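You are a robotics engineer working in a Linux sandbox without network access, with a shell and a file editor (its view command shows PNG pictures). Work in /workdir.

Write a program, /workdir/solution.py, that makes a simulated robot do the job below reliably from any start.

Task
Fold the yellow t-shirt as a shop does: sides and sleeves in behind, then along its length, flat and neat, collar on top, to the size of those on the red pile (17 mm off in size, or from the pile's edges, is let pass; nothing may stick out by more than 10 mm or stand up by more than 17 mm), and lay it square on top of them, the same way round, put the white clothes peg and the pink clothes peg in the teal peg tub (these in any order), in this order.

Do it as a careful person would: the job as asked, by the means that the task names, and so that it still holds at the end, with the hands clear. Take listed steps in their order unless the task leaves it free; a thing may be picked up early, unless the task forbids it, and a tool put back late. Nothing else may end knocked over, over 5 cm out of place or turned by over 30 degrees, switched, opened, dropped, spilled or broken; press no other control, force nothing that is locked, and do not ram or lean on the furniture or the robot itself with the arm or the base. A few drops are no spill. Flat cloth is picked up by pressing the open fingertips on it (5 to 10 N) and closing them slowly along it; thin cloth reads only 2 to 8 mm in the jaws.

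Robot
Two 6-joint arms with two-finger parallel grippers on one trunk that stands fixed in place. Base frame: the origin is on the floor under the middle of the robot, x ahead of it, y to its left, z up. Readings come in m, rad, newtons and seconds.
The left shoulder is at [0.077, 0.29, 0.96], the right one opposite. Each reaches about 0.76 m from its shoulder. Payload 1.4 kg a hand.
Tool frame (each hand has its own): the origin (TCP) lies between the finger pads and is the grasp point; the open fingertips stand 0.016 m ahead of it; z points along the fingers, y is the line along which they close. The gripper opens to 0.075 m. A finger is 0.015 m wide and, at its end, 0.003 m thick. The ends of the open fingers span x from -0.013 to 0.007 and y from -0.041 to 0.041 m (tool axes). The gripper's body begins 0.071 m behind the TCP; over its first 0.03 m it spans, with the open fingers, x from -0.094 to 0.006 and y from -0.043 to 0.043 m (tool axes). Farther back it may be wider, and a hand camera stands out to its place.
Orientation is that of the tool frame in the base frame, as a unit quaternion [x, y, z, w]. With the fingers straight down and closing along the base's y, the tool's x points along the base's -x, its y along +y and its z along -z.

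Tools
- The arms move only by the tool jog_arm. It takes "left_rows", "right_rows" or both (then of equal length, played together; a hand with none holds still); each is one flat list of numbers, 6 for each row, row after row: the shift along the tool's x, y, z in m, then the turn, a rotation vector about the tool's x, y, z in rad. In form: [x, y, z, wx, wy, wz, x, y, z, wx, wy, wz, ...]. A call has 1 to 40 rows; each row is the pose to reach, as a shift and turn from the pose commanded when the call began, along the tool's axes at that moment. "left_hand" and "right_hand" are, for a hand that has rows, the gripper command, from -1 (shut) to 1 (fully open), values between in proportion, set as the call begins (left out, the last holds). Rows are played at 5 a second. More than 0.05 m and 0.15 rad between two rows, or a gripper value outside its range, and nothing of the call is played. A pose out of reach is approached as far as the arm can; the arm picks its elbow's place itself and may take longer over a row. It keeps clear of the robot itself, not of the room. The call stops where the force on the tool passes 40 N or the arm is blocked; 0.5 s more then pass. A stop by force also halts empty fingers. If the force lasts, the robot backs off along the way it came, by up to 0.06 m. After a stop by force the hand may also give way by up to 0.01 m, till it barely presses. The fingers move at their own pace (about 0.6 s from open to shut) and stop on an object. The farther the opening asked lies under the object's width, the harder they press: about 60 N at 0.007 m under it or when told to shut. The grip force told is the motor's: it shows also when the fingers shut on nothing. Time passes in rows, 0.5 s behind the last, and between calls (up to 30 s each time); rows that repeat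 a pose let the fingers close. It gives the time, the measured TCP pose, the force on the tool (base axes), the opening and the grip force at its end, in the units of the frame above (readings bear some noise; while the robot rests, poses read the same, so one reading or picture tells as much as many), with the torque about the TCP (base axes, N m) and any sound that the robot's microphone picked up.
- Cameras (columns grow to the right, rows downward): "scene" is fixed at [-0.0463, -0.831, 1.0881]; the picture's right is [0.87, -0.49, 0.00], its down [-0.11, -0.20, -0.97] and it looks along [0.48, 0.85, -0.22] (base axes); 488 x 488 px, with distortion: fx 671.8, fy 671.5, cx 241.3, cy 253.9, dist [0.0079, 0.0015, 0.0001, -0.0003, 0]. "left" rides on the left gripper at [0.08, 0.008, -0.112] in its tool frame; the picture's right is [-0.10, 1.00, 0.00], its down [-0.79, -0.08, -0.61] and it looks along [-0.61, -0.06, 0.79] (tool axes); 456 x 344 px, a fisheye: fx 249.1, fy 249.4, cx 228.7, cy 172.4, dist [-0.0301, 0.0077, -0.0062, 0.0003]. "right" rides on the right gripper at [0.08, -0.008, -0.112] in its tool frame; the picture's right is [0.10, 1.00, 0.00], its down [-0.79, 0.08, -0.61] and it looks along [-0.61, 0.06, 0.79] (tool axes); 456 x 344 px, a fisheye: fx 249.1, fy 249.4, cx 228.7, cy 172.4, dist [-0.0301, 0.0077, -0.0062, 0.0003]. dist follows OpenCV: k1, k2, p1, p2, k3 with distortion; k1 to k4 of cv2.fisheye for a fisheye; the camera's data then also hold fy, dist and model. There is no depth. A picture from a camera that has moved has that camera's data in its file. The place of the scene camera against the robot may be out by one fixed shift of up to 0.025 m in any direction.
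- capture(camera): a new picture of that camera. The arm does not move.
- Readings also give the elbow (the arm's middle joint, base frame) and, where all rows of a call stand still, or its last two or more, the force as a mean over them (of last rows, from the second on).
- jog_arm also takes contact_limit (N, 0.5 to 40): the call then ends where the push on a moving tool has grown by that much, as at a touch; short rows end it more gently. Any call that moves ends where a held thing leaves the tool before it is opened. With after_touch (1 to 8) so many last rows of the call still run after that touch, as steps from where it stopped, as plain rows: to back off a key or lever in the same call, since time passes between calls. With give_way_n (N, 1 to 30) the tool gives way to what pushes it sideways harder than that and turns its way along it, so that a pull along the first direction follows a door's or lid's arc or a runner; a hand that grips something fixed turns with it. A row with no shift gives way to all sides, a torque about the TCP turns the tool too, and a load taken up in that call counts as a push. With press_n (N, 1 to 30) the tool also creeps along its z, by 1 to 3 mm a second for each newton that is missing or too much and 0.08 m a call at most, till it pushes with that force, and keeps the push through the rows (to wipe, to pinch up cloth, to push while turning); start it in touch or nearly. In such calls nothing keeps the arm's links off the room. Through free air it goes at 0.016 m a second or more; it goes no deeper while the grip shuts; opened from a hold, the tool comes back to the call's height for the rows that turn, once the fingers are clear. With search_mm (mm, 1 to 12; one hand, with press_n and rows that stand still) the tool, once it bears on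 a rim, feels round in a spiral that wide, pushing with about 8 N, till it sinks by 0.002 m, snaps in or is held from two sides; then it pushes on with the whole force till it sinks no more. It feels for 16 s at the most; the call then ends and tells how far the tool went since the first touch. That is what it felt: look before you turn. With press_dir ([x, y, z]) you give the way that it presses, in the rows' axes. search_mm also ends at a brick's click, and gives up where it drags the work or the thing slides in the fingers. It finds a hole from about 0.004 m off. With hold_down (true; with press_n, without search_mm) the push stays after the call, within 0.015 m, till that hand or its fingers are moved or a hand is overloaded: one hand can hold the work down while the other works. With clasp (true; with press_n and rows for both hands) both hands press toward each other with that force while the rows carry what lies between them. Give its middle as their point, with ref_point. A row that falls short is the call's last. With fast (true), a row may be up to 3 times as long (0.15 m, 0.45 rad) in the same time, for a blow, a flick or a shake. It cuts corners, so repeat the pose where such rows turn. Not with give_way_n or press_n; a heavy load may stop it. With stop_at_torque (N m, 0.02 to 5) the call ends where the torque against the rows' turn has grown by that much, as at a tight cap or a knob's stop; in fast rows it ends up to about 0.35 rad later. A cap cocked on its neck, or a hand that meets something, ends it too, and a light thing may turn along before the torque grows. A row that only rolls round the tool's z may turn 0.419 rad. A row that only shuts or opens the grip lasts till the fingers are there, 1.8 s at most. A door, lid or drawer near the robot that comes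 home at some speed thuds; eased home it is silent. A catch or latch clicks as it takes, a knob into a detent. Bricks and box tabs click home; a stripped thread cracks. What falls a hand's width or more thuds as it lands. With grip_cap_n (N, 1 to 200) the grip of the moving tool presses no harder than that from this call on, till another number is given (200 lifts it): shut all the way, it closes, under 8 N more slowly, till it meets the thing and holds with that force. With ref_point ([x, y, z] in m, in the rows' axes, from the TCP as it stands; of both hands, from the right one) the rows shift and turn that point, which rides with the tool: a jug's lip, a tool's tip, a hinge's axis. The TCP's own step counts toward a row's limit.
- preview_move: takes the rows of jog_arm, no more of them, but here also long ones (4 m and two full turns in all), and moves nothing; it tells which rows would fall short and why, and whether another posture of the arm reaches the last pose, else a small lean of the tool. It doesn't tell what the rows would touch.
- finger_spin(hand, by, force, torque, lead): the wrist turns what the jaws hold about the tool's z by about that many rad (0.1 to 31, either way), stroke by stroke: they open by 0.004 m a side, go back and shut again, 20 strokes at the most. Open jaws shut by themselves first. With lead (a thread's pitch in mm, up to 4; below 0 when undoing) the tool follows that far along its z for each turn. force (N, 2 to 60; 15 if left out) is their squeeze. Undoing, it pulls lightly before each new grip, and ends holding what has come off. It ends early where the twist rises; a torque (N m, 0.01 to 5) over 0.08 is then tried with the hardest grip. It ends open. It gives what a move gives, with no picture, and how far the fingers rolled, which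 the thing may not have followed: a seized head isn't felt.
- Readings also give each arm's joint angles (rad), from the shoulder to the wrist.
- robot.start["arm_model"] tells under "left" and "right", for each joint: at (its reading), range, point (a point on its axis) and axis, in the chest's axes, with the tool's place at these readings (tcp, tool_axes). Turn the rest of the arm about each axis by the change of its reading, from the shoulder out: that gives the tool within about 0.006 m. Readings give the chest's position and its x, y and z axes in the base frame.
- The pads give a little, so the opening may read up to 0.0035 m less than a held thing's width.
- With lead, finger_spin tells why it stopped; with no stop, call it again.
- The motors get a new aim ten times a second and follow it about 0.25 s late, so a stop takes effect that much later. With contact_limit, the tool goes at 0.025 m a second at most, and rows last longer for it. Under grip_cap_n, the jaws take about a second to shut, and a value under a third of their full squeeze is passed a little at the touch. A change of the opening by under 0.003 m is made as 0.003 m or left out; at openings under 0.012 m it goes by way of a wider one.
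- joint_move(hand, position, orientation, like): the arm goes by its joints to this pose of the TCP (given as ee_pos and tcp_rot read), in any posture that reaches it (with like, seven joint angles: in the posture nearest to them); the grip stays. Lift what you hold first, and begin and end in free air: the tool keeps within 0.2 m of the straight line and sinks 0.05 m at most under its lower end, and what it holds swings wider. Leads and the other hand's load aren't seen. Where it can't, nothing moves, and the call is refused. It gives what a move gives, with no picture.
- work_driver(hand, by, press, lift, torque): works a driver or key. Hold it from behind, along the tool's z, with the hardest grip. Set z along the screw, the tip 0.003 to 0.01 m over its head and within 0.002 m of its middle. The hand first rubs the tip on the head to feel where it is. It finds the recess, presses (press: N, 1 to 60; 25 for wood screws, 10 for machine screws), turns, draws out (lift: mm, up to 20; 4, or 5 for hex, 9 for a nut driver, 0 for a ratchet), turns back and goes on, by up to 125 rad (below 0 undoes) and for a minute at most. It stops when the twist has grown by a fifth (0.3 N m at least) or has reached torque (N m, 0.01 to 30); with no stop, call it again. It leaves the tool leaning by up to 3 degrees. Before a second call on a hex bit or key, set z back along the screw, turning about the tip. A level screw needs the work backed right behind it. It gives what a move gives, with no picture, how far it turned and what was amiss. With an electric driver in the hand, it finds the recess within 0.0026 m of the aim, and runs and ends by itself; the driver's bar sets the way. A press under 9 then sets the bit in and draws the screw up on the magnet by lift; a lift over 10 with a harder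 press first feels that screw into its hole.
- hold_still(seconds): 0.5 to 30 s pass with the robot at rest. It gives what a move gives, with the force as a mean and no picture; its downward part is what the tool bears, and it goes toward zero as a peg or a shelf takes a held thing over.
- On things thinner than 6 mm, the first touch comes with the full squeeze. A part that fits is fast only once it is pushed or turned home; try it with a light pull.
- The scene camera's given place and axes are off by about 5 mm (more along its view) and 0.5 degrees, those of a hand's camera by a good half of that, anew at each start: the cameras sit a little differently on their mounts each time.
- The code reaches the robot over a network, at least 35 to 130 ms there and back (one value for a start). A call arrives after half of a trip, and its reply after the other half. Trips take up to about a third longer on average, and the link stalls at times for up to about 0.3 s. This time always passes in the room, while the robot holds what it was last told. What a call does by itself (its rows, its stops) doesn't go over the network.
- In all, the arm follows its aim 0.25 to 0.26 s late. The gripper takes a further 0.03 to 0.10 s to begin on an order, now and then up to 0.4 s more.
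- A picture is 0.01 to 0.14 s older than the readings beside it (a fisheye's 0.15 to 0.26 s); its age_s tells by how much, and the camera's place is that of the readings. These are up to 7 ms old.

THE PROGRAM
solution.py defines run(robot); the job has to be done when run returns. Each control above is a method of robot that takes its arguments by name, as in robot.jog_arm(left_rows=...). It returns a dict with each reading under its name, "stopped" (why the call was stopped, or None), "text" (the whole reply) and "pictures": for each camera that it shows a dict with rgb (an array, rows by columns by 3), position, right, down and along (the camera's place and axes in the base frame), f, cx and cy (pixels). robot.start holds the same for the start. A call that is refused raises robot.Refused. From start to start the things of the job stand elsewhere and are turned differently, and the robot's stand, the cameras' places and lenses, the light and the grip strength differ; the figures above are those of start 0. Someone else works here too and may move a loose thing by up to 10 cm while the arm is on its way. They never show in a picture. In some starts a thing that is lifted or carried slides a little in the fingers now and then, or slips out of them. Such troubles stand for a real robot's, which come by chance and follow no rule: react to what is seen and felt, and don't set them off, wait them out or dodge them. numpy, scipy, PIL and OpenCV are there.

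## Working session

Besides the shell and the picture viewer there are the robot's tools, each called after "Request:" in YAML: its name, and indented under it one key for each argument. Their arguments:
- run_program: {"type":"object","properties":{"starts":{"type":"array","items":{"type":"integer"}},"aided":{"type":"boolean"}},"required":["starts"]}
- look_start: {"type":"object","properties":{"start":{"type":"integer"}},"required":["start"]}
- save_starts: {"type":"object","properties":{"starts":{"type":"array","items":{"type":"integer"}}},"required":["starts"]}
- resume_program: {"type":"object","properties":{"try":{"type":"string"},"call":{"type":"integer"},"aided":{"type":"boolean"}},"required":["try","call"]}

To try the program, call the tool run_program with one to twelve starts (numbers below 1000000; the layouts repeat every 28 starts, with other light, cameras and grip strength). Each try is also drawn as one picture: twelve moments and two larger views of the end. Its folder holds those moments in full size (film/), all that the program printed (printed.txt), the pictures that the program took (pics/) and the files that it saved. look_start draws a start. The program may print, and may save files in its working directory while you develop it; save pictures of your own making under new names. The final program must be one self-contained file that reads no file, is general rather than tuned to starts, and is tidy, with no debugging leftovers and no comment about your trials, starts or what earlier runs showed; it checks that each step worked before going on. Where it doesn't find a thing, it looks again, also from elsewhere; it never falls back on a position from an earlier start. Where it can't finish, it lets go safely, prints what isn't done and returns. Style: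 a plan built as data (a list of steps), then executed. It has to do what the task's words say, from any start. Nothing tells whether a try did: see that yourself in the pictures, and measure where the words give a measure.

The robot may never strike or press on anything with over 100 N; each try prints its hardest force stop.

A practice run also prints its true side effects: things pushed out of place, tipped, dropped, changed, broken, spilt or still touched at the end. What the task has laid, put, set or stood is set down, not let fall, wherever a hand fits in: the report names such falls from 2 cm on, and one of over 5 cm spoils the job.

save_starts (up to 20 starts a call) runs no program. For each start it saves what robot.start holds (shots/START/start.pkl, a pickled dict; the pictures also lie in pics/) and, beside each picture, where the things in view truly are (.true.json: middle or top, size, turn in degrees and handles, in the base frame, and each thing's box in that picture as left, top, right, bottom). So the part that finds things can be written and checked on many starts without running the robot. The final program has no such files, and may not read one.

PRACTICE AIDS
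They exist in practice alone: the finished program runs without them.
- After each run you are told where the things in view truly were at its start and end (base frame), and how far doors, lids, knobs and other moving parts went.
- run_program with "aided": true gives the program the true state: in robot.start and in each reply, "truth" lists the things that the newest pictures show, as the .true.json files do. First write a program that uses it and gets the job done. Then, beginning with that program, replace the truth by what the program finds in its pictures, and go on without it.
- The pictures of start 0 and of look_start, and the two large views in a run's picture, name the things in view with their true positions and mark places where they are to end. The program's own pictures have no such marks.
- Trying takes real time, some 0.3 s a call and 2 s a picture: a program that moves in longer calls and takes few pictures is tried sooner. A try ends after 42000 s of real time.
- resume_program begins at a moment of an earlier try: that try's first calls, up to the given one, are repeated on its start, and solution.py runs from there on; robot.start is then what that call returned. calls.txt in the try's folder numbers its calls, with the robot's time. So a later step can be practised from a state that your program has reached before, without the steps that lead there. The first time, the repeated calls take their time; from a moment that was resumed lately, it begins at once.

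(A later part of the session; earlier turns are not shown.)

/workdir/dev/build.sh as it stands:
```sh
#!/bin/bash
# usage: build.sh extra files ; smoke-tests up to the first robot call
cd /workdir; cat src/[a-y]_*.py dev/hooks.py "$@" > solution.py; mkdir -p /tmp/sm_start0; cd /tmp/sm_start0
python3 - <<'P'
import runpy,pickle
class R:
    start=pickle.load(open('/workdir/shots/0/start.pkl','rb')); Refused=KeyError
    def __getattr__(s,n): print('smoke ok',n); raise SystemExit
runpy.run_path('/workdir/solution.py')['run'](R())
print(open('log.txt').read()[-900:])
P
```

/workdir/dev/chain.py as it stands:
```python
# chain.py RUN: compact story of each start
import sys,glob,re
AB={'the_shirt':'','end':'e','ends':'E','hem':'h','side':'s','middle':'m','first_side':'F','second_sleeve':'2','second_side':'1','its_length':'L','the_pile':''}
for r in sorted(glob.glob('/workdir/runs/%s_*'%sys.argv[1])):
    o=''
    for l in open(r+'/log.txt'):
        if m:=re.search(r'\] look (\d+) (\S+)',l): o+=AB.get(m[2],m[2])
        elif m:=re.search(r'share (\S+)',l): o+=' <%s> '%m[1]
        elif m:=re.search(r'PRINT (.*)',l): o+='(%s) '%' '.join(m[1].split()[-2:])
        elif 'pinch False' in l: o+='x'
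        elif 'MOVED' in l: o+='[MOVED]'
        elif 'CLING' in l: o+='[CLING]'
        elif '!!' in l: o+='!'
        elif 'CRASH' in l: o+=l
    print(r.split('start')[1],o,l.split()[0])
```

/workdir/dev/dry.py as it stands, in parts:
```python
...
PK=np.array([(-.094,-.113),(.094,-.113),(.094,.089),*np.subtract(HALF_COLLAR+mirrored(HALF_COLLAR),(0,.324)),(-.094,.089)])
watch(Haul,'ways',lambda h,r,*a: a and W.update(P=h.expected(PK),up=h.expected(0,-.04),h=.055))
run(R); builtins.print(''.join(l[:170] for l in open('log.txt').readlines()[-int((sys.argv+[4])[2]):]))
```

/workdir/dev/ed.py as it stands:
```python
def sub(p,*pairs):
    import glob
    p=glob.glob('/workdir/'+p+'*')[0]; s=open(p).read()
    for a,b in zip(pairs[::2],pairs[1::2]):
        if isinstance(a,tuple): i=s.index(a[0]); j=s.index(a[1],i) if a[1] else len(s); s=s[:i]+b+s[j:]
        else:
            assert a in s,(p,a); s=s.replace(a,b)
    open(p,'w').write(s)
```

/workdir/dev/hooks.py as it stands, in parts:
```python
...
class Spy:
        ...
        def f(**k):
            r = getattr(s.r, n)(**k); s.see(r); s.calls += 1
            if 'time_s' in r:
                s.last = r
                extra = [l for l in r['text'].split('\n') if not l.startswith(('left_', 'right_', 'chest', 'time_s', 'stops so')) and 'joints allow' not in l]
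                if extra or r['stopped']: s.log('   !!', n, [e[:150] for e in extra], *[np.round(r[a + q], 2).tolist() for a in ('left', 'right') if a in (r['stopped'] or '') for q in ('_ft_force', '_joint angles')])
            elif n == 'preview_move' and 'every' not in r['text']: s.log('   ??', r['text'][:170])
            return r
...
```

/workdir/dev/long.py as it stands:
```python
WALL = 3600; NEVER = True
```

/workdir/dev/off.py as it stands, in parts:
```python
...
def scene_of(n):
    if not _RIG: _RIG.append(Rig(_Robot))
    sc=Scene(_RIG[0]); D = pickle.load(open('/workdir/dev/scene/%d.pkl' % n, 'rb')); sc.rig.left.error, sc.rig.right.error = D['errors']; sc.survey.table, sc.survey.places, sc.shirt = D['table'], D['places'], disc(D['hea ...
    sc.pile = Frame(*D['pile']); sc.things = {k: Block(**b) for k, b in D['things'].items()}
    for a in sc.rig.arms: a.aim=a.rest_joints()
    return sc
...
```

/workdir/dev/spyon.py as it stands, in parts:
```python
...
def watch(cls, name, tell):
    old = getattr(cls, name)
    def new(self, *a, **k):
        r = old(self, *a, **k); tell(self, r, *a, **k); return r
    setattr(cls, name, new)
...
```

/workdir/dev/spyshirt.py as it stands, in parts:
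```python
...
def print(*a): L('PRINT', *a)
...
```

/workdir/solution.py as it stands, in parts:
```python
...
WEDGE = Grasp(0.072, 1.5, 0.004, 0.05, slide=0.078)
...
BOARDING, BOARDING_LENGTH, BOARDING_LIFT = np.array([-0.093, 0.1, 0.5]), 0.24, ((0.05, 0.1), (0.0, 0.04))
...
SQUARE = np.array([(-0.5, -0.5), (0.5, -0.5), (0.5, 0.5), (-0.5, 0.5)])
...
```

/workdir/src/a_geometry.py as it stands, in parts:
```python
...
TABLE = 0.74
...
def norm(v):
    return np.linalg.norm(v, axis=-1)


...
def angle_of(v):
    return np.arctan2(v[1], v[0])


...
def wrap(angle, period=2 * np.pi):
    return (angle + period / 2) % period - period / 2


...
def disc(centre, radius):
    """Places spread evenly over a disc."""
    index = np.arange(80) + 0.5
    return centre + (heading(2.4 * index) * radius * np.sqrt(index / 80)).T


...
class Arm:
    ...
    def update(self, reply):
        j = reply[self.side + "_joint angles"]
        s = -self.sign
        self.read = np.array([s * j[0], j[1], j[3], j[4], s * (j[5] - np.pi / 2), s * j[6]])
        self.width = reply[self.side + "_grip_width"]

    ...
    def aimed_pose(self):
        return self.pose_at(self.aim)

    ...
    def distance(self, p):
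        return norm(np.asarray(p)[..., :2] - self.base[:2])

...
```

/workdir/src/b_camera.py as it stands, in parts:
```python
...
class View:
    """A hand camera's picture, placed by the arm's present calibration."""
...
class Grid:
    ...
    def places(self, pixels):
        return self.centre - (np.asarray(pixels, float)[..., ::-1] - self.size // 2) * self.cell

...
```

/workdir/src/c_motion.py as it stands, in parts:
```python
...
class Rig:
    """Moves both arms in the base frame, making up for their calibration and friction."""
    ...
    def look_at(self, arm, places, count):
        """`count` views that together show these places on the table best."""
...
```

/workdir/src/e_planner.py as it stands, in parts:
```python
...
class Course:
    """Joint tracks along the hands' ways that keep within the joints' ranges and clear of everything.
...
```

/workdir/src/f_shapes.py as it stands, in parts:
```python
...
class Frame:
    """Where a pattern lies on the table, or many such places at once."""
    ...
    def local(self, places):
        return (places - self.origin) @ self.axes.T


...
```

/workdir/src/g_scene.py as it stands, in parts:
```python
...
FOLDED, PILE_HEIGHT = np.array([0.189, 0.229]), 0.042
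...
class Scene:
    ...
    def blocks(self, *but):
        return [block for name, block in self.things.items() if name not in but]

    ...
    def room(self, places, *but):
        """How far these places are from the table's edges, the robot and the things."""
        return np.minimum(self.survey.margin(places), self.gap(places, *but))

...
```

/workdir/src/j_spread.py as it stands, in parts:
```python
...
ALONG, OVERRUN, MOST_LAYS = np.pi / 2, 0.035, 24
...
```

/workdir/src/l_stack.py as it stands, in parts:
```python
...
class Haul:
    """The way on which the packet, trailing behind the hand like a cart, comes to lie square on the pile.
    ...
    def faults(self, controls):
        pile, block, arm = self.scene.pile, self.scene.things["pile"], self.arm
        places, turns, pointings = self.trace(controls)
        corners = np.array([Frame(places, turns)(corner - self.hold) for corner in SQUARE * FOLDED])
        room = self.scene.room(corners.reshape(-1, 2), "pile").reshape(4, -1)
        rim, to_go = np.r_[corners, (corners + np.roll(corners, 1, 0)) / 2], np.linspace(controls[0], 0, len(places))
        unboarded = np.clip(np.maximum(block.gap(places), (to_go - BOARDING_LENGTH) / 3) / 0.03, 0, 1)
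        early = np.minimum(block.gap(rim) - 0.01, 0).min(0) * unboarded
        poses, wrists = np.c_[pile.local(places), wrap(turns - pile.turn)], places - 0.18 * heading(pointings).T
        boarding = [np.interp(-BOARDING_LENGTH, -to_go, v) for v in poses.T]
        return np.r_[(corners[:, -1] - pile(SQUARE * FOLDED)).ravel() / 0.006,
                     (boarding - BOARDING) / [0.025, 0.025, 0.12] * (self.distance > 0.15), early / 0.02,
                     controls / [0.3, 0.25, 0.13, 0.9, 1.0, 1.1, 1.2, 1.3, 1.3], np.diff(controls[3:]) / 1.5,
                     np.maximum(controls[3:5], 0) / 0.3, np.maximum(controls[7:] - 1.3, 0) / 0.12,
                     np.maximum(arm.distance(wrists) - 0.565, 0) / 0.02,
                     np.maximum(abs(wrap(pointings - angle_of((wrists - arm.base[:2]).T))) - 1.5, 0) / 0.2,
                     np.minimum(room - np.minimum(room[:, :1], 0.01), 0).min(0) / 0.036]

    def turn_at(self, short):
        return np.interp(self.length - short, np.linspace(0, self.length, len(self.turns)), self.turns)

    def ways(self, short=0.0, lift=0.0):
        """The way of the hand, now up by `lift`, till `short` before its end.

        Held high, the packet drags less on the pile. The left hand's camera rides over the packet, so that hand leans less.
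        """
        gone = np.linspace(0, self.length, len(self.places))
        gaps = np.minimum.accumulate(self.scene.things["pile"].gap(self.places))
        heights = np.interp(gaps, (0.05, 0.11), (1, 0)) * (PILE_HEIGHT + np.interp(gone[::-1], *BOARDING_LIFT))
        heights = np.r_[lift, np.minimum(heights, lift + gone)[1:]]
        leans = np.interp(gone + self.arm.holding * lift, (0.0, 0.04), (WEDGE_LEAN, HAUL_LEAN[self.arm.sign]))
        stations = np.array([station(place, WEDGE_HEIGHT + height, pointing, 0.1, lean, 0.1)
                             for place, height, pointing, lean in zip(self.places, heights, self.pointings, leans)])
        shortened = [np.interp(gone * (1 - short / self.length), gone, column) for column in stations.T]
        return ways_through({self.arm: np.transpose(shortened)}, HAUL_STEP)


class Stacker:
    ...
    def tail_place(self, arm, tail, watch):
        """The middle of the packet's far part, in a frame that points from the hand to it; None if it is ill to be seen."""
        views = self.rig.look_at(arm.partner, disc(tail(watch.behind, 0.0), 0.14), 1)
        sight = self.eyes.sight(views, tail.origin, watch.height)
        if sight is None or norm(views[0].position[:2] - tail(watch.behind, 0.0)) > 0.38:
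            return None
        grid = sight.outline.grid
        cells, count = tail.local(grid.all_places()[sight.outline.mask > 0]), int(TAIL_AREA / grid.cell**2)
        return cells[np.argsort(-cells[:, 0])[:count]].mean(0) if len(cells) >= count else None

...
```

```bash
cd /workdir && python3 - <<'E'
exec(open('dev/ed.py').read())
sub('src/l',"gone + self.arm.holding * lift","gone + lift")
sub('dev/dry',"watch(Haul,'ways',lambda h,r,*a: a and W.update(P=h.expected(PK),up=h.expected(0,-.04),h=.055))","""def hauled(h,r,short=None,*a):
    if short is None: return
    t=h.turn_at(short); f=Frame(Frame(r[h.arm].places[-1,:2],t)(-HOLD),t); W.update(P=f(PK),up=f(0,-.04),h=.055)
watch(Haul,'ways',hauled)""")
E
bash dev/build.sh dev/spyon.py dev/spyshirt.py | head -3; python3 dev/dry.py 143 22; ls dev/scene | tr '\n' ' '
```

```text
smoke ok joint_move
[19|0|c1]   haul r 0.13 cost 6.5 from [-509, -63] 1.38 tw [0.0, -0.41, -0.15] expect [793] 0.295 end [75, -82] 0.003
[20|0|c1]   follow True [6.5] [[0.0, -0.0, 0.0]]
[20|0|c1] look 9 the_pile 0.046 [0.66, -0.262] h10
[20|0|c1]   truth [[0, 0], [0, 0], [0, 0], [0, 0], [0, 0], [0, 0]]
[20|0|c1] True   seen [15, -19] area 0.047 cam [333, 223] hand [67, 2]
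[20|0|c1]   haul r 0.24 cost 9.1 from [67, 2] 0.19 tw [-0.11, 0.03, 0.11] expect [93] -0.034 end [76, -89] -0.045
[20|0|c1]   follow True [6.5] [[0.0, -0.0, 0.0]]
[20|0|c1] look 10 the_pile 0.041 [0.608, -0.279] h10
[20|0|c1]   truth [[0, 0], [0, 0], [0, 0], [0, 0], [0, 0], [0, 0]]
[20|0|c1] True   seen [-3, -4] area 0.042 cam [304, 272] hand [70, -75]
[20|0|c1]   haul r 0.24 cost 5.5 from [70, -75] -0.03 tw [0.14, 0.13, 0.12] expect [9] -0.033 end [75, -83] -0.033
[20|0|c1]   follow True [6.5] [[0.0, -0.0, 0.0]]
[20|0|c1]   open from [6.5]
[21|0|c1] STEP see that it lies neat on the pile
[21|0|c1] look 11 the_pile 0.04 [0.601, -0.28] h10
[21|0|c2]   truth [[0, 0], [0, 0], [0, 0], [0, 0], [0, 0], [0, 0]]
[21|0|c2]   packet [0.189, 0.224] [0.605, -0.28] 4.8441
[21|0|c2]   bulge 1
[21|0|c2]   RESULT [189, 224] [190, 224] [3, 0] -0.034 rclf [5, -1, 1, 0] b 1 h 35 -32 share 0.53
[21|0|c2] STEP put the white peg in the tub
[21|0|c2] STEP put the pink peg in the tub
[21|0|c2] PRINT Done.

0.pkl 1.pkl 100.pkl 104.pkl 11.pkl 111.pkl 112.pkl 113.pkl 114.pkl 117.pkl 118.pkl 119.pkl 12.pkl 123.pkl 127.pkl 128.pkl 13.pkl 130.pkl 131.pkl 136.pkl 14.pkl 140.pkl 141.pkl 142.pkl 143.pkl 144.pkl 146.pkl 147.pkl 148.pkl 149.pkl 15.pkl 150.pkl 151.pkl 153.pkl 154.pkl 156.pkl 157.pkl 159.pkl 16.pkl 160.pkl 161.pkl 162.pkl 163.pkl 164.pkl 165.pkl 166.pkl 167.pkl 168.pkl 169.pkl 17.pkl 170.pkl 171.pkl 172.pkl 173.pkl 174.pkl 175.pkl 176.pkl 177.pkl 178.pkl 179.pkl 18.pkl 180.pkl 181.pkl 182.pkl 184.pkl 185.pkl 187.pkl 188.pkl 189.pkl 19.pkl 190.pkl 191.pkl 192.pkl 193.pkl 196.pkl 197.pkl 198.pkl 199.pkl 2.pkl 20.pkl 200.pkl 201.pkl 202.pkl 203.pkl 207.pkl 208.pkl 21.pkl 210.pkl 211.pkl 212.pkl 213.pkl 214.pkl 215.pkl 216.pkl 217.pkl 218.pkl 219.pkl 22.pkl 220.pkl 226.pkl 229.pkl 239.pkl 24.pkl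 25.pkl 26.pkl 29.pkl 3.pkl 31.pkl 32.pkl 35.pkl 37.pkl 38.pkl 39.pkl 4.pkl 40.pkl 42.pkl 47.pkl 48.pkl 49.pkl 5.pkl 50.pkl 51.pkl 52.pkl 53.pkl 54.pkl 55.pkl 56.pkl 57.pkl 59.pkl 6.pkl 60.pkl 62.pkl 64.pkl 66.pkl 67.pkl 68.pkl 69.pkl 72.pkl 76.pkl 8.pkl 84.pkl 85.pkl 87.pkl 88.pkl 90.pkl 92.pkl 94.pkl 95.pkl 97.pkl p0.pk p1.pk p100.pk p11.pk p111.pk p112.pk p113.pk p114.pk p12.pk p123.pk p128.pk p13.pk p14.pk p140.pk p141.pk p142.pk p143.pk p144.pk p146.pk p147.pk p15.pk p150.pk p151.pk p154.pk p156.pk p16.pk p17.pk p18.pk p198.pk p2.pk p20.pk p211.pk p29.pk p3.pk p31.pk p35.pk p37.pk p38.pk p39.pk p4.pk p42.pk p47.pk p49.pk p5.pk p50.pk p51.pk p53.pk p55.pk p56.pk p57.pk p59.pk p6.pk p60.pk p62.pk p64.pk p66.pk p67.pk p68.pk p69.pk p72.pk p76.pk p8.pk p84.pk p85.pk p90.pk p94.pk p95.pk 
```

```bash
cd /workdir && python3 - <<'E'
exec(open('dev/ed.py').read())
sub('src/l',("        return np.r_[(corners[:, -1]","    def turn_at"),"""        arc = np.r_[(boarding - BOARDING) / [0.025, 0.025, 0.12], np.maximum(controls[3:5], 0) / 0.3]
        return np.r_[(corners[:, -1] - pile(SQUARE * FOLDED)).ravel() / 0.006, arc * (self.distance > 0.15), early / 0.02,
                     controls / [0.3, 0.25, 0.13, 0.9, 1.0, 1.1, 1.2, 1.3, 1.3], np.diff(controls[3:]) / 1.5,
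                     np.maximum(controls[7:] - 1.3, 0) / 0.12, np.maximum(arm.distance(wrists) - 0.565, 0) / 0.02,
                     np.maximum(abs(wrap(pointings - angle_of((wrists - arm.base[:2]).T))) - 1.5, 0) / 0.2,
                     np.minimum(room - np.minimum(room[:, :1], 0.01), 0).min(0) / 0.036]

""")
E
cat > /tmp/c.py <<'E'
exec(open('/workdir/dev/off.py').read())
N={}
for f in glob.glob('dev/scene/[0-9]*.pkl'): n=int(f[10:-4]); N[n%28]=max(n,N.get(n%28,0))
def vf(rig,arm,q): arm.aim=arm.read=q; return View(arm,None)
Rig.view_from=vf
for k in sorted(N):
    sc=scene_of(N[k]); arm=sc.rig.arms[k not in (2,5,15,18)]; f=Frame((.32,.33) if k in (2,5,15,18) else (.41,.3),0)
    h=Haul(sc,arm,Frame(f(.066,-.063),0),ALONG-.2); c=Course(h.ways(),sc.blocks(),WEDGE); out=[]
    for w in WATCHES:
        arm.aim=arm.read=c.tracks[arm][-1-int(w.short/.014)]; arm.holding=True; tail=Frame(arm.aimed_pose()[0][:2],h.turn_at(w.short)+TAIL)
        v=sc.rig.look_at(arm.partner,disc(tail(w.behind,0.),.14),1)[0]; d=tail.local(v.position[:2])-(w.behind,0); out.append([*d.round(2).tolist(),round(v.position[2]-TABLE,2).item(),round(norm(d),2).item()])
    arm.holding=False; print(k,arm.side[0],round(h.cost),round(c.fault,1),out)
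E
python3 /tmp/c.py
```

```text
0 r 8 1.3 [[0.13, 0.14, 0.35, 0.19], [0.07, 0.16, 0.4, 0.17]]
1 r 17 1.3 [[0.08, 0.19, 0.36, 0.21], [0.01, 0.19, 0.36, 0.19]]
2 l 20 1.8 [[-0.17, 0.57, 0.36, 0.6], [-0.31, 0.3, 0.51, 0.43]]
3 r 6 1.6 [[0.22, 0.22, 0.41, 0.31], [0.19, 0.25, 0.41, 0.31]]
4 r 10 1.4 [[0.08, 0.18, 0.4, 0.2], [0.04, 0.18, 0.4, 0.19]]
5 l 25 1.7 [[-0.14, 0.52, 0.27, 0.53], [-0.32, 0.36, 0.51, 0.48]]
6 r 14 1.6 [[0.12, 0.35, 0.41, 0.37], [0.03, 0.35, 0.41, 0.36]]
7 r 11 1.4 [[0.08, 0.19, 0.41, 0.21], [0.03, 0.2, 0.41, 0.2]]
8 r 8 1.4 [[0.1, 0.14, 0.4, 0.17], [0.08, 0.15, 0.4, 0.17]]
9 r 8 1.3 [[0.11, 0.2, 0.41, 0.23], [0.07, 0.21, 0.41, 0.22]]
10 r 5 1.0 [[0.2, 0.1, 0.41, 0.22], [0.2, 0.13, 0.41, 0.24]]
11 r 10 1.9 [[0.1, 0.12, 0.34, 0.16], [0.09, 0.14, 0.34, 0.17]]
12 r 17 1.3 [[0.07, 0.16, 0.36, 0.17], [0.02, 0.16, 0.36, 0.16]]
13 r 12 1.8 [[0.11, 0.1, 0.4, 0.15], [0.13, 0.12, 0.4, 0.18]]
14 r 7 1.5 [[0.13, 0.04, 0.39, 0.13], [0.11, 0.06, 0.34, 0.13]]
15 l 24 1.6 [[-0.38, 0.22, 0.5, 0.44], [-0.41, 0.09, 0.5, 0.42]]
16 r 35 1.5 [[0.21, 0.03, 0.39, 0.21], [0.2, 0.09, 0.39, 0.22]]
17 r 10 1.8 [[0.09, 0.12, 0.34, 0.15], [0.11, 0.13, 0.34, 0.17]]
18 l 36 2.5 [[-0.2, 0.53, 0.37, 0.56], [-0.21, 0.51, 0.31, 0.55]]
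19 r 5 1.7 [[0.19, 0.15, 0.41, 0.24], [0.18, 0.18, 0.41, 0.25]]
20 r 5 1.6 [[0.14, 0.05, 0.36, 0.15], [0.06, 0.07, 0.3, 0.09]]
21 r 4 1.6 [[0.12, 0.13, 0.4, 0.18], [0.07, 0.17, 0.37, 0.19]]
22 r 10 1.2 [[0.11, 0.16, 0.36, 0.19], [0.03, 0.17, 0.4, 0.17]]
23 r 7 1.4 [[0.15, 0.19, 0.41, 0.24], [0.12, 0.21, 0.41, 0.24]]
24 r 15 1.4 [[0.08, 0.27, 0.41, 0.28], [-0.0, 0.27, 0.41, 0.27]]
25 r 9 1.4 [[0.1, 0.12, 0.36, 0.16], [0.08, 0.13, 0.36, 0.16]]
26 r 6 1.4 [[0.23, 0.25, 0.41, 0.34], [0.2, 0.28, 0.41, 0.35]]
27 r 4 1.6 [[0.16, 0.21, 0.34, 0.27], [0.3, 0.13, 0.4, 0.33]]
```

```bash
cd /workdir && python3 - <<'E'
exec(open('dev/ed.py').read())
sub('src/l',"norm(views[0].position[:2] - tail(watch.behind, 0.0)) > 0.38","tail.local(views[0].position[:2])[0] < 0.05",
"None if it is ill to be seen","None if the hand hides it")
E
bash dev/build.sh dev/spyon.py dev/spyshirt.py | head -1; python3 dev/dry.py 214 60 | grep -v truth | tail -32 | cut -c1-150; echo 'WALL = 4500; NEVER = True' > dev/long.py; bash dev/build.sh dev/spyon.py dev/spyshirt.py dev/long.py | head -1; cp -r src old/src055
```

```text
smoke ok joint_move
[302|0|c0]  try side [0.42, 0.247] [0.655, 0.485]
[302|0|c0]  try side [0.231, 0.405] [0.471, 0.681]
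[302|0|c0]  try side [0.36, 0.268] [0.655, 0.485]
[302|0|c0]  try hem [0.655, 0.485] [0.471, 0.681]
[302|0|c0]  try end [0.493, 0.238]
[303|0|c0]   lay [0.425, 0.175] 5.12
[304|0|c0]   course l 59 53 0.9 
[304|0|c0]   pinch True [6.5] [[0.0, -0.0, 0.0]]
[304|0|c0]   follow True [6.5] [[0.0, -0.0, 0.0]]
[304|0|c0]   open from [6.5]
[304|0|c0] look 92 end 0.062 [0.307, 0.448] h10
[304|0|c0]   pose [0.27, 0.213] 0.16  [0.52, 0.5, 0.0, 0.35]
[305|0|c0]  try ends [0.404, 0.219] [0.225, 0.606]
[306|0|c0]   lay [0.588, 0.188] 0.24
[307|0|c0]   course rl 42 78 1.1 
[307|0|c0]   pinch True [6.5, 6.5] [[-0.0, -0.0, 0.0], [0.0, 0.0, 0.0]]
[307|0|c0]   follow True [6.5, 6.5] [[-0.0, -0.0, 0.0], [0.0, 0.0, 0.0]]
[307|0|c0]   open from [6.5, 6.5]
[308|0|c0] look 93 ends 0.105 [0.413, 0.379] h10
[308|0|c0]   pose [0.594, 0.575] 2.48 up [0.99, 0.99, 0.43, 0.5]
[308|0|c0]  try side [0.271, 0.354] [0.463, 0.642]
[309|0|c0]   lay [0.55, 0.625] 2.32
[310|0|c0]   course rl 48 2530 21.6 r:gap5@47=22 r:py@47=14 r:gap1@47=11
[310|0|c0]   lay [0.575, 0.6] 2.32
[310|0|c0]   course rl 48 358 4.8 r:gap3@47=5 r:elbow@11=4 r:gap1@11=4
[310|0|c0]   pinch True [6.5, 6.5] [[0.0, -1.0, 1.0], [0.0, 0.0, 0.0]]
[310|0|c0]   follow True [6.5, 6.5] [[2.0, -2.0, 3.0], [0.0, 0.0, 0.0]]
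[310|0|c0]   open from [6.5, 6.5]
[311|0|c0] look 94 side 0.135 [0.429, 0.445] h10
[311|0|c0] STEP fold in the first side
[311|0|c0] PRINT fold in the first side: the line of the first fold is out of reach
[311|0|c0] PRINT Not done: fold in the first side, fold in the second side, fold in the second sleeve, fold it along its length, lay it on the pile, s
smoke ok joint_move
```

```bash
cd /workdir && cat src/j_spread.py; grep -v truth /tmp/dry_start214/log.txt | grep -n -m1 -B14 -A6 "STEP fold in the first" | cut -c1-150
```

```text
# ---------------------------------------------------------------- spreading the shirt

ALONG, OVERRUN, MOST_LAYS = np.pi / 2, 0.035, 24


class Lay:
    """A way to hang the shirt up and draw it out over the table, along the x of a frame.

    In that frame, `held` tells what each hand holds and `cloth` what the shirt covers in the end. The steps that follow
    need `pinches` (hand, place, closing, twist), `reaches` (hand, place) and `room` (places). The hands end at `height`.
    """

    def __init__(self, held, cloth, height, pinches, reaches=(), room=()):
        self.hands = {side: np.subtract(place, (OVERRUN, 0.0)) for side, place in held.items()}
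        self.pinches, self.reaches, self.room, self.touchdown = pinches, reaches, room, np.subtract(min(cloth), (0.08, 0.0))
        self.height, self.rim = height, Line(cloth + cloth[:1], 0.045)
        self.cloth = np.r_[cloth, self.rim.points, [np.mean(cloth, 0)]]
        self.depth = np.mean([place[0] for place in held.values()]) - min(cloth)[0]
        self.travel = np.array([self.depth + 0.05, 0.0])

    def frames(self, scene, arms):
        """The best places on the table for it, best first. Where room is short, the cloth may touch the pile."""
        spots, pile = scene.spots(0.0125, np.arange(0, 2 * np.pi, 0.08)), scene.things["pile"]
        cost = np.zeros(len(spots.turn))
        for place in self.cloth:
            cost = np.maximum(cost, worry(scene.room(spots(place), "pile") - 0.025, 0.008))
            spots, cost = spots[cost < 12], cost[cost < 12]
        cost += 5 * np.sqrt(worry(np.min([pile.gap(spots(place)) for place in self.cloth], 0) - 0.02, 0.008))
        cost += np.minimum(worry(scene.room(spots(self.touchdown))), 10)
        cost += worry(np.min([scene.things["tub"].gap(spots(place)) for place in (*self.cloth, self.touchdown)], 0) - 0.06)
        cost += sum(worry(scene.room(spots(place)), 0.01) for place in self.room)
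        for side, place in self.reaches:
            cost += worry(arms[side].spare_reach(spots(place), 0.03) - 0.03, 0.04) + worry(TRUNK[0].gap(spots(place)) - 0.08)
        for side, end in self.hands.items():
            cost += worry(arms[side].spare_reach(spots(end), 0.0) - 0.03, 0.01) + worry(scene.gap(spots(end)) - 0.05, 0.012)
            cost += worry(arms[side].spare_reach(spots(end - self.travel), self.depth) - 0.02)
            wrist = spots(end) + 0.12 * unit(arms[side].base[:2] - spots(end))
            cost += worry(scene.gap(wrist)) * np.clip((arms[side].distance(spots(end)) - 0.55) / 0.2, 0, 1)
            for place in (spots(end), spots(end - self.travel)):
                cost += worry(TRUNK[0].gap(place) - 0.07) + worry(scene.things["others"].gap(place) - 0.06)
        for side, place, closing, twist in self.pinches:
            cost += worry(arms[side].spare_pinch(spots(place), spots.turn + closing, twist) - 0.01, 0.012)
            cost += worry(scene.gap(spots(place)) - 0.045, 0.012)
        if len(self.hands) == 2:
            gap = spots(self.hands["left"]) - spots(self.hands["right"])
            cost += worry(gap[:, 1] - 0.1)
        for _ in range(5 if len(cost) else 0):
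            frame = spots[cost.argmin()]
            cost[(norm(spots.origin - frame.origin) < 0.03) & (abs(wrap(spots.turn - frame.turn)) < 0.13)] = np.inf
            yield frame

    def ways(self, grips, frame, level):
        taken = np.array([grip.place for grip in grips.values()])
        ends = np.array([frame(self.hands[arm.side]) for arm in grips])
        starts = ends - self.travel @ frame.axes
        for i, arm in enumerate(grips):
            starts += arm.within_reach(starts[i], self.depth + 0.03) - starts[i]
        turn = wrap(angle_of(ends[0] - ends[-1]) - angle_of(taken[0] - taken[-1]))
        twist, stations = 0.4 if len(grips) == 2 else 9.0, {}
        for (arm, grip), start, end in zip(grips.items(), starts, ends):
            offsets = grip.place - taken.mean(0), rot_z(-turn)[:2, :2] @ (start - starts.mean(0))
            rows = [station(grip.place, level + height, grip.closing, grip.twist) for height in (-0.003, 0.05)]
            for share, height in ((0.25, 0.65 * self.depth), (0.6, self.depth + 0.03), (1.0, self.depth + 0.03)):
                place = (1 - share) * taken.mean(0) + share * starts.mean(0)
                place += rot_z(share * turn)[:2, :2] @ ((1 - share) * offsets[0] + share * offsets[1])
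                rows.append(station(place, height, grip.closing + share * turn, twist))
            stations[arm] = rows + [station(place, height, grip.closing + turn, twist) for place, height in
                                    ((start + 0.04 * frame.across, self.depth - 0.025), (end - 0.11 * frame.across, 0.065),
                                     (end - 0.04 * frame.across, 0.016 + self.height), (end, self.height))]
        return ways_through(stations, np.array([25, 48, 48, 48, 35, 40, 22, 11]) / 1000)


def one_hand_lay(side, toward="right"):
    cloth = [(0.0, 0.0), (-0.15, 0.04), (-0.3, 0.08), (-0.45, 0.08), (-0.51, 0.0), (-0.45, -0.08), (-0.3, -0.08),
             (-0.15, -0.04)]
    other = "left" if toward == "right" else "right"
    return Lay({side: (0.02, 0.0)}, cloth, 0.015,
               [(toward, (-0.02, 0.0), 0.0, 1.0)] + [(other, (-0.47, y), 0.0, 0.7) for y in (-0.06, 0.06)])


def heap_lay(side):
    cloth = [(0.05, -0.1), (0.05, 0.1), (-0.3, 0.13), (-0.3, -0.13)]
    return Lay({side: (0.02, 0.0)}, cloth, 0.015, [("left", (-0.3, 0.0), 0.0, 1.0)])


def diagonal_lay(span):
    cloth = [(0.0, 0.0), (-0.13, 0.02), (-0.22, 0.07), (-0.28, 0.15), (-0.3, 0.25), (-0.295, 0.38), (0.0, span)]
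    return Lay({"right": (0.02, 0.0), "left": (0.02, span)}, cloth, 0.035,
               [("right", (-0.28, 0.23), 0.0, 0.7), ("right", (-0.14, 0.03), 1.0, 0.7), ("left", (0.0, span), 0.0, 2.0),
                ("left", (-0.29, 0.37), 0.0, 2.0)])


def hem_lay(span):
    cloth = [(0.0, HALF_BODY), (-0.31, 0.2), (-0.43, 0.07), (-0.43, -0.07), (-0.31, -0.2), (0.0, -HALF_BODY)]
    return Lay({"right": (0.02, span / 2), "left": (0.02, -span / 2)}, cloth, 0.012,
               [("right", (-0.37, 0.13), 0.0, 0.4), ("left", (-0.02, 0.14), 0.8, 0.8)])


def side_lay(shoulder, hem, edge, *needs):
    cloth = [(edge, 0.4), (0.05, 0.437), (-0.125, 0.437), (-0.24, 0.311), (-0.159, 0.0), (edge, 0.0)]
    return Lay({"right": shoulder, "left": hem}, cloth, 0.012, *needs)


FOLD_LINE, HEM_FLAP = 0.112, 0.039
BEFORE_FOLDING = ([("right", (-FOLD_LINE, 0.39), ALONG, 0.4), ("left", (HEM_FLAP - HALF_BODY, 0.02), ALONG, 0.4)], [],
                  [(-FOLD_LINE, 0.475)])


def folding_lay(span):
    return side_lay((0.112, span + 0.016), (0.102, 0.016), 0.095,
                    [("left", (-0.226, 0.313), 0.6, 0.5), ("left", (-0.147, 0.014), 0.0, 0.9),
                     ("right", (0.08, 0.38), 0.9, 0.4)], [("right", (0.08, y)) for y in (0.14, 0.62)],
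                    [(0.11, 0.42), *((-0.11, y) for y in (0.1, 0.2, 0.3, 0.4)), (-0.16, 0.48)])


def taut(hem, shoulder):
    """How far apart the hands keep these grips so that the cloth between them hangs smooth."""
    return max(norm(shoulder.place - hem.place), 0.35) + 0.02


class Spreader:
    """Hangs the shirt up and lays it out, again and again, till it lies flat and face up."""

    def __init__(self, rig, scene, hands, eyes, pegs):
        self.rig, self.scene, self.hands, self.eyes, self.pegs = rig, scene, hands, eyes, pegs
        self.done, self.missed, self.laid, self.strip = [None], [], None, None

    def hang(self, grips, lay, grasp=PINCH):
        """Does one lay; False if the arms cannot reach, or have missed the cloth there twice."""
        spot = np.mean([grip.place for grip in grips.values()], 0)
        if sum(norm(spot - missed) < 0.025 for missed in self.missed) > 1:
            return False
        grips = {arm: grip.suited_to(arm) for arm, grip in grips.items()}
        level = self.scene.level([grip.place - out * heading(grip.closing) for grip in grips.values()
                                  for out in (0.0, grasp.opening)])
        if level is None or min(arm.spare_pinch(grip.place, 0.0, 2.0) for arm, grip in grips.items()) < -0.05:
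            return False
        for frame in lay.frames(self.scene, {arm.side: arm for arm in self.rig.arms}):
            course = self.hands.plan([lay.ways(grips, frame, level)], grasp)
            if course:
                if not self.hands.take(course):
                    self.missed.append(spot)
                    raise Miss("the fingers did not get hold of the shirt")
                self.laid, self.missed = frame if self.hands.follow(course) else None, []
                self.hands.set_down(course)
                self.scene.shirt = frame(lay.rim.widened(0.04))
                return True
        return False

    def side_move(self, hem, shoulder):
        lay = side_lay((0.125, taut(hem, shoulder) + 0.016), (0.13, 0.016), 0.145, *BEFORE_FOLDING)
        return "side", {self.rig.right: shoulder, self.rig.left: hem}, lay

    def side_moves(self, sight, frame, hems):
        """Ways to take a side by its hem and its shoulder. Taking the side x < 0 turns the shirt over."""
        last, open_side = self.done[-1], sight.open_side()
        sides = (-1,) if last == "side" else (1, -1) if sight.face_up(frame) else (-1, 1)
        if last == "ends":
            sides = [sight.plainer_side(frame)]
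        if open_side and sides[0] == -1:
            hem, shoulder = sight.line_grips(open_side, (0.122, 0.122))
            yield from (self.side_move(grip, shoulder) for grip in (sight.hem_grip(open_side[0], -1), hem) if grip)
        for (x, y), side in itertools.product(((0.13, 0.398), (0.165, 0.378), (0.105, 0.41)), sides):
            if hems[side] and (sight.shows_shoulder(frame, side) or last == "hem"):
                yield self.side_move(hems[side], sight.grip_near(frame(side * x, y), 0.4))
        if self.strip:
            yield self.side_move(sight.grip_near(self.strip(-0.13, -0.04), 0.8), sight.grip_near(self.strip(-0.085, 0.42), 0.4))

    def middle_moves(self, sight):
        for arm, share in itertools.product(self.rig.by_distance(sight.outline.centre), (0.0, 0.4, 0.65, 0.8, 0.95)):
            place = (1 - share) * sight.outline.centre + share * sight.grip_near(arm.base[:2], 0.0).place
            closing = arm.bearing(place) + ALONG
            yield "middle", {arm: Grip(place + PINCH.scoop * heading(closing), closing, 0.6)}, heap_lay(arm.side)

    def moves(self, sight):
        """What could be done after the last lays, the most promising first: its name, the grips and the lay."""
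        if self.scene.things["pile"].gap(sight.outline.centre) < 0:
            yield from self.middle_moves(sight)
        (left, right), last, frame = self.rig.arms, self.done[-1], sight.pose()
        known = sight.outline.area > 0.078 and sight.shows(WHOLE_SHIRT, frame) > 0.3
        hems = {side: sight.hem_grip(frame, side) if known else None for side in (1, -1)}
        if last != "twist" and not set(self.done[-6:]) <= {"side", "fold"}:
            yield from self.side_moves(sight, frame, hems)
        if all(hems.values()) and last != "hem" and sight.shows(CORNERS[1] + CORNERS[-1], frame) > 0.55:
            corners = sorted(hems.values(), key=lambda grip: grip.place @ (0.5, 1.0))
            yield "hem", dict(zip((right, left), corners)), hem_lay(norm(corners[0].place - corners[1].place) + 0.01)
        top = (0.0, 0.0) if last in ("end", "middle") else (2.0, 0.2) if last in ("ends", "hem") else (0.8, -0.3)
        lowest = sight.grip_far_from(sight.outline.centre if self.laid is None else self.laid(top))
        ends = sorted([lowest, sight.grip_far_from(lowest.place)], key=lambda grip: grip.place[1])
        span = norm(ends[0].place - ends[1].place)
        if last == "end" and span > 0.37:
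            yield "ends", {right: ends[0], left: ends[1]}, diagonal_lay(span + 0.02)
        corner = last in ("ends", "hem") and hems[sight.plainer_side(frame)]
        for grip, toward in ((corner, "left"), (lowest, "left" if last in ("end", "ends", "middle") else "right")):
            yield from (("end", {arm: grip}, one_hand_lay(arm.side, toward)) for arm in self.rig.arms if grip)
        for arm in self.rig.arms:
            yield "end", {arm: sight.grip_near(arm.base[:2] + (0.35, 0.0), 1.0)}, one_hand_lay(arm.side)
        yield from self.middle_moves(sight)

    def spread(self):
        for _ in range(MOST_LAYS):
            sight = self.eyes.look()
            self.pegs.clear_away(*self.pegs.strays(sight))
            open_side = self.done[-1] == "side" and sight.open_side()
            if open_side and sight.face_up(open_side[1]):
                self.done.append("fold")
                return
            try:
                self.done.append(next(name for name, grips, lay in self.moves(sight) if self.hang(grips, lay)))
            except StopIteration:
                raise Trouble("the shirt is out of reach") from None
            except Miss:
                continue
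            self.strip = None
        raise Trouble("the shirt could not be spread out")


17-[6|0|c0]   pinch True [6.5, 6.5] [[-0.0, -0.0, 0.0], [0.0, 0.0, 0.0]]
18-[6|0|c0]   follow True [6.5, 6.5] [[-0.0, -0.0, 0.0], [0.0, 0.0, 0.0]]
19-[6|0|c0]   open from [6.5, 6.5]
20-[7|0|c0] look 3 ends 0.105 [0.413, 0.379] h10
21-[7|0|c0]   pose [0.594, 0.575] 2.48  [0.99, 0.99, 0.43, 0.5]
22-[8|0|c0]  try side [0.271, 0.354] [0.463, 0.642]
23-[9|0|c0]   lay [0.55, 0.625] 2.32
24-[9|0|c0]   course rl 48 2530 21.6 r:gap5@47=22 r:py@47=14 r:gap1@47=11
25-[9|0|c0]   lay [0.575, 0.6] 2.32
26-[10|0|c0]   course rl 48 358 4.8 r:gap3@47=5 r:elbow@11=4 r:gap1@11=4
27-[10|0|c0]   pinch True [6.5, 6.5] [[0.0, -1.0, 1.0], [0.0, 0.0, 0.0]]
28-[10|0|c0]   follow True [6.5, 6.5] [[2.0, -2.0, 3.0], [0.0, 0.0, 0.0]]
29-[10|0|c0]   open from [6.5, 6.5]
30-[10|0|c0] look 4 side 0.135 [0.429, 0.445] h10
31:[10|0|c0] STEP fold in the first side
32-[11|0|c0] PRINT fold in the first side: the line of the first fold is out of reach
33-[11|0|c0] STEP spread the shirt
34-[11|0|c0]   pose [0.578, 0.598] 2.32 up [0.96, 0.5, 0.94, 0.92]
35-[12|0|c0]  try side [0.222, 0.429] [0.471, 0.681]
36-[12|0|c0]  try side [0.384, 0.258] [0.655, 0.485]
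37-[12|0|c0]  try side [0.223, 0.441] [0.471, 0.681]
```

```bash
cd /workdir && cat dev/lays.py; grep -n "def spare_pinch" -A10 src/a_geometry.py;  grep -n "def spare_reach" -A6 src/a_geometry.py
```

```text
# lays.py scenes...: where each lay would be put
exec(open('/workdir/dev/mock.py').read().split("def to_packet")[0])
IMS=[]
for n in map(int,sys.argv[1:]):
    sc=scene_of(n); rig=sc.rig; A={a.side:a for a in rig.arms}
    G=Grid((.45,.25),.6,.003); IM=draw_scene(sc,G); cv2.putText(IM,'%d (%d)'%(n,n%28),(5,20),0,.7,(255,255,255),2)
    for lay,col in ((side_lay((.125,.39),(.13,.016),.145,*BEFORE_FOLDING),(255,255,0)),(folding_lay(.38),(255,255,255)),(hem_lay(.29),(0,255,255)),(diagonal_lay(.49),(255,0,255))):
        f=next(lay.frames(sc,A)); draw(f(lay.rim.points),col)
        for h in lay.hands.values(): cv2.circle(IM,tuple(G.pixels(f(h)).astype(int)),3,col,-1)
    IMS.append(IM)
save('tmp',tile(IMS,4))
218:    def spare_pinch(self, places, closing, twist):
219-        """The same with both fingertips on the table, closing within `twist` of a direction."""
220-        askew = abs(wrap(closing - self.bearing(places) - np.pi / 2, np.pi))
221-        return 0.52 + 0.13 * np.cos(np.maximum(askew - twist, 0)) - self.distance(places)
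222-
223-    def within_reach(self, place, height):
224-        return place + unit(self.base[:2] - place) * max(0.015 - self.spare_reach(place, height), 0)
225-
226-    def rest_joints(self):
227-        return np.array([0.65 * self.sign, -0.3, 1.5, 1.4, 0.0, 0.0])
228-
214:    def spare_reach(self, places, height):
215-        """Roughly how much farther the fingertips could go."""
216-        return 0.77 - np.hypot(self.distance(places) - SHOULDER, (TABLE + height - self.base[2]) * 1.1)
217-
218-    def spare_pinch(self, places, closing, twist):
219-        """The same with both fingertips on the table, closing within `twist` of a direction."""
220-        askew = abs(wrap(closing - self.bearing(places) - np.pi / 2, np.pi))
```

```bash
cd /workdir && python3 dev/lays.py 226 229 239 214; python3 dev/chain.py 054; grep -n "def level" -A8 src/g_scene.py; for n in 226 229 239; do timeout 100 python3 dev/dry.py $n 200 | grep PRINT | head -3; done
```

```text
212 eeEseEsF22L <1.08> (pile's edges) meeeeeeE(wall)  [3707|804|c494]
213 eEeEseEssF22L <0.75> [MOVED](Done.)  [2817|635|c410]
214 eEeEeEseExeeEexEexEeEseEe(wall)  [3647|826|c484]
215 eEhsF22L <1.03> (stands up) meEeEss(lies twisted) eEhsF22L <0.97> (pile's edges) (wall)  [4234|1019|c599]
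216 xeExssF22L <1.04> (pile's edges) meEeEeEeEe(wall)  [3615|841|c487]
217 eeEhsF22L <0.73> (shirt DEV) meEeEeeEe(wall)  [3645|770|c469]
218 eEhs(of reach) s(of reach) s(of reach) eeEs(of reach) s(of reach) s(of reach) eeEhs[MOVED]s(of reach) ss(lies twisted) e(wall)  [3657|916|c512]
219 eEeEeEeEeEhssF22L <1.03> (stands up) m(wall)  [3654|818|c474]
220 xeEeEeEhsF22L <0.98> (pile's edges) meEsF22L <0.56> (Done.)  [3930|963|c593]
226 exEeEeEeEeEssF22L <2.53> (pile's size) me(wall)  [3646|819|c502]
229 eEseEeEeEhexEeEeEsF22(of reach) exE(wall)  [3674|859|c501]
239 eeeExehmeEseEss(of reach) s(of reach) sx(the shirt) F(lies twisted) eeE(wall)  [3671|788|c478]
102:    def level(self, places):
103-        """The height of what lies under all of these places, or None at the pile's edge."""
104-        gaps = self.things["pile"].gap(np.array(places))
105-        return 0.0 if gaps.min() > 0.012 else PILE_HEIGHT if gaps.max() < -0.012 else None
106-
107-    def blocks(self, *but):
108-        return [block for name, block in self.things.items() if name not in but]
109-
110-    def gap(self, places, *but):
```

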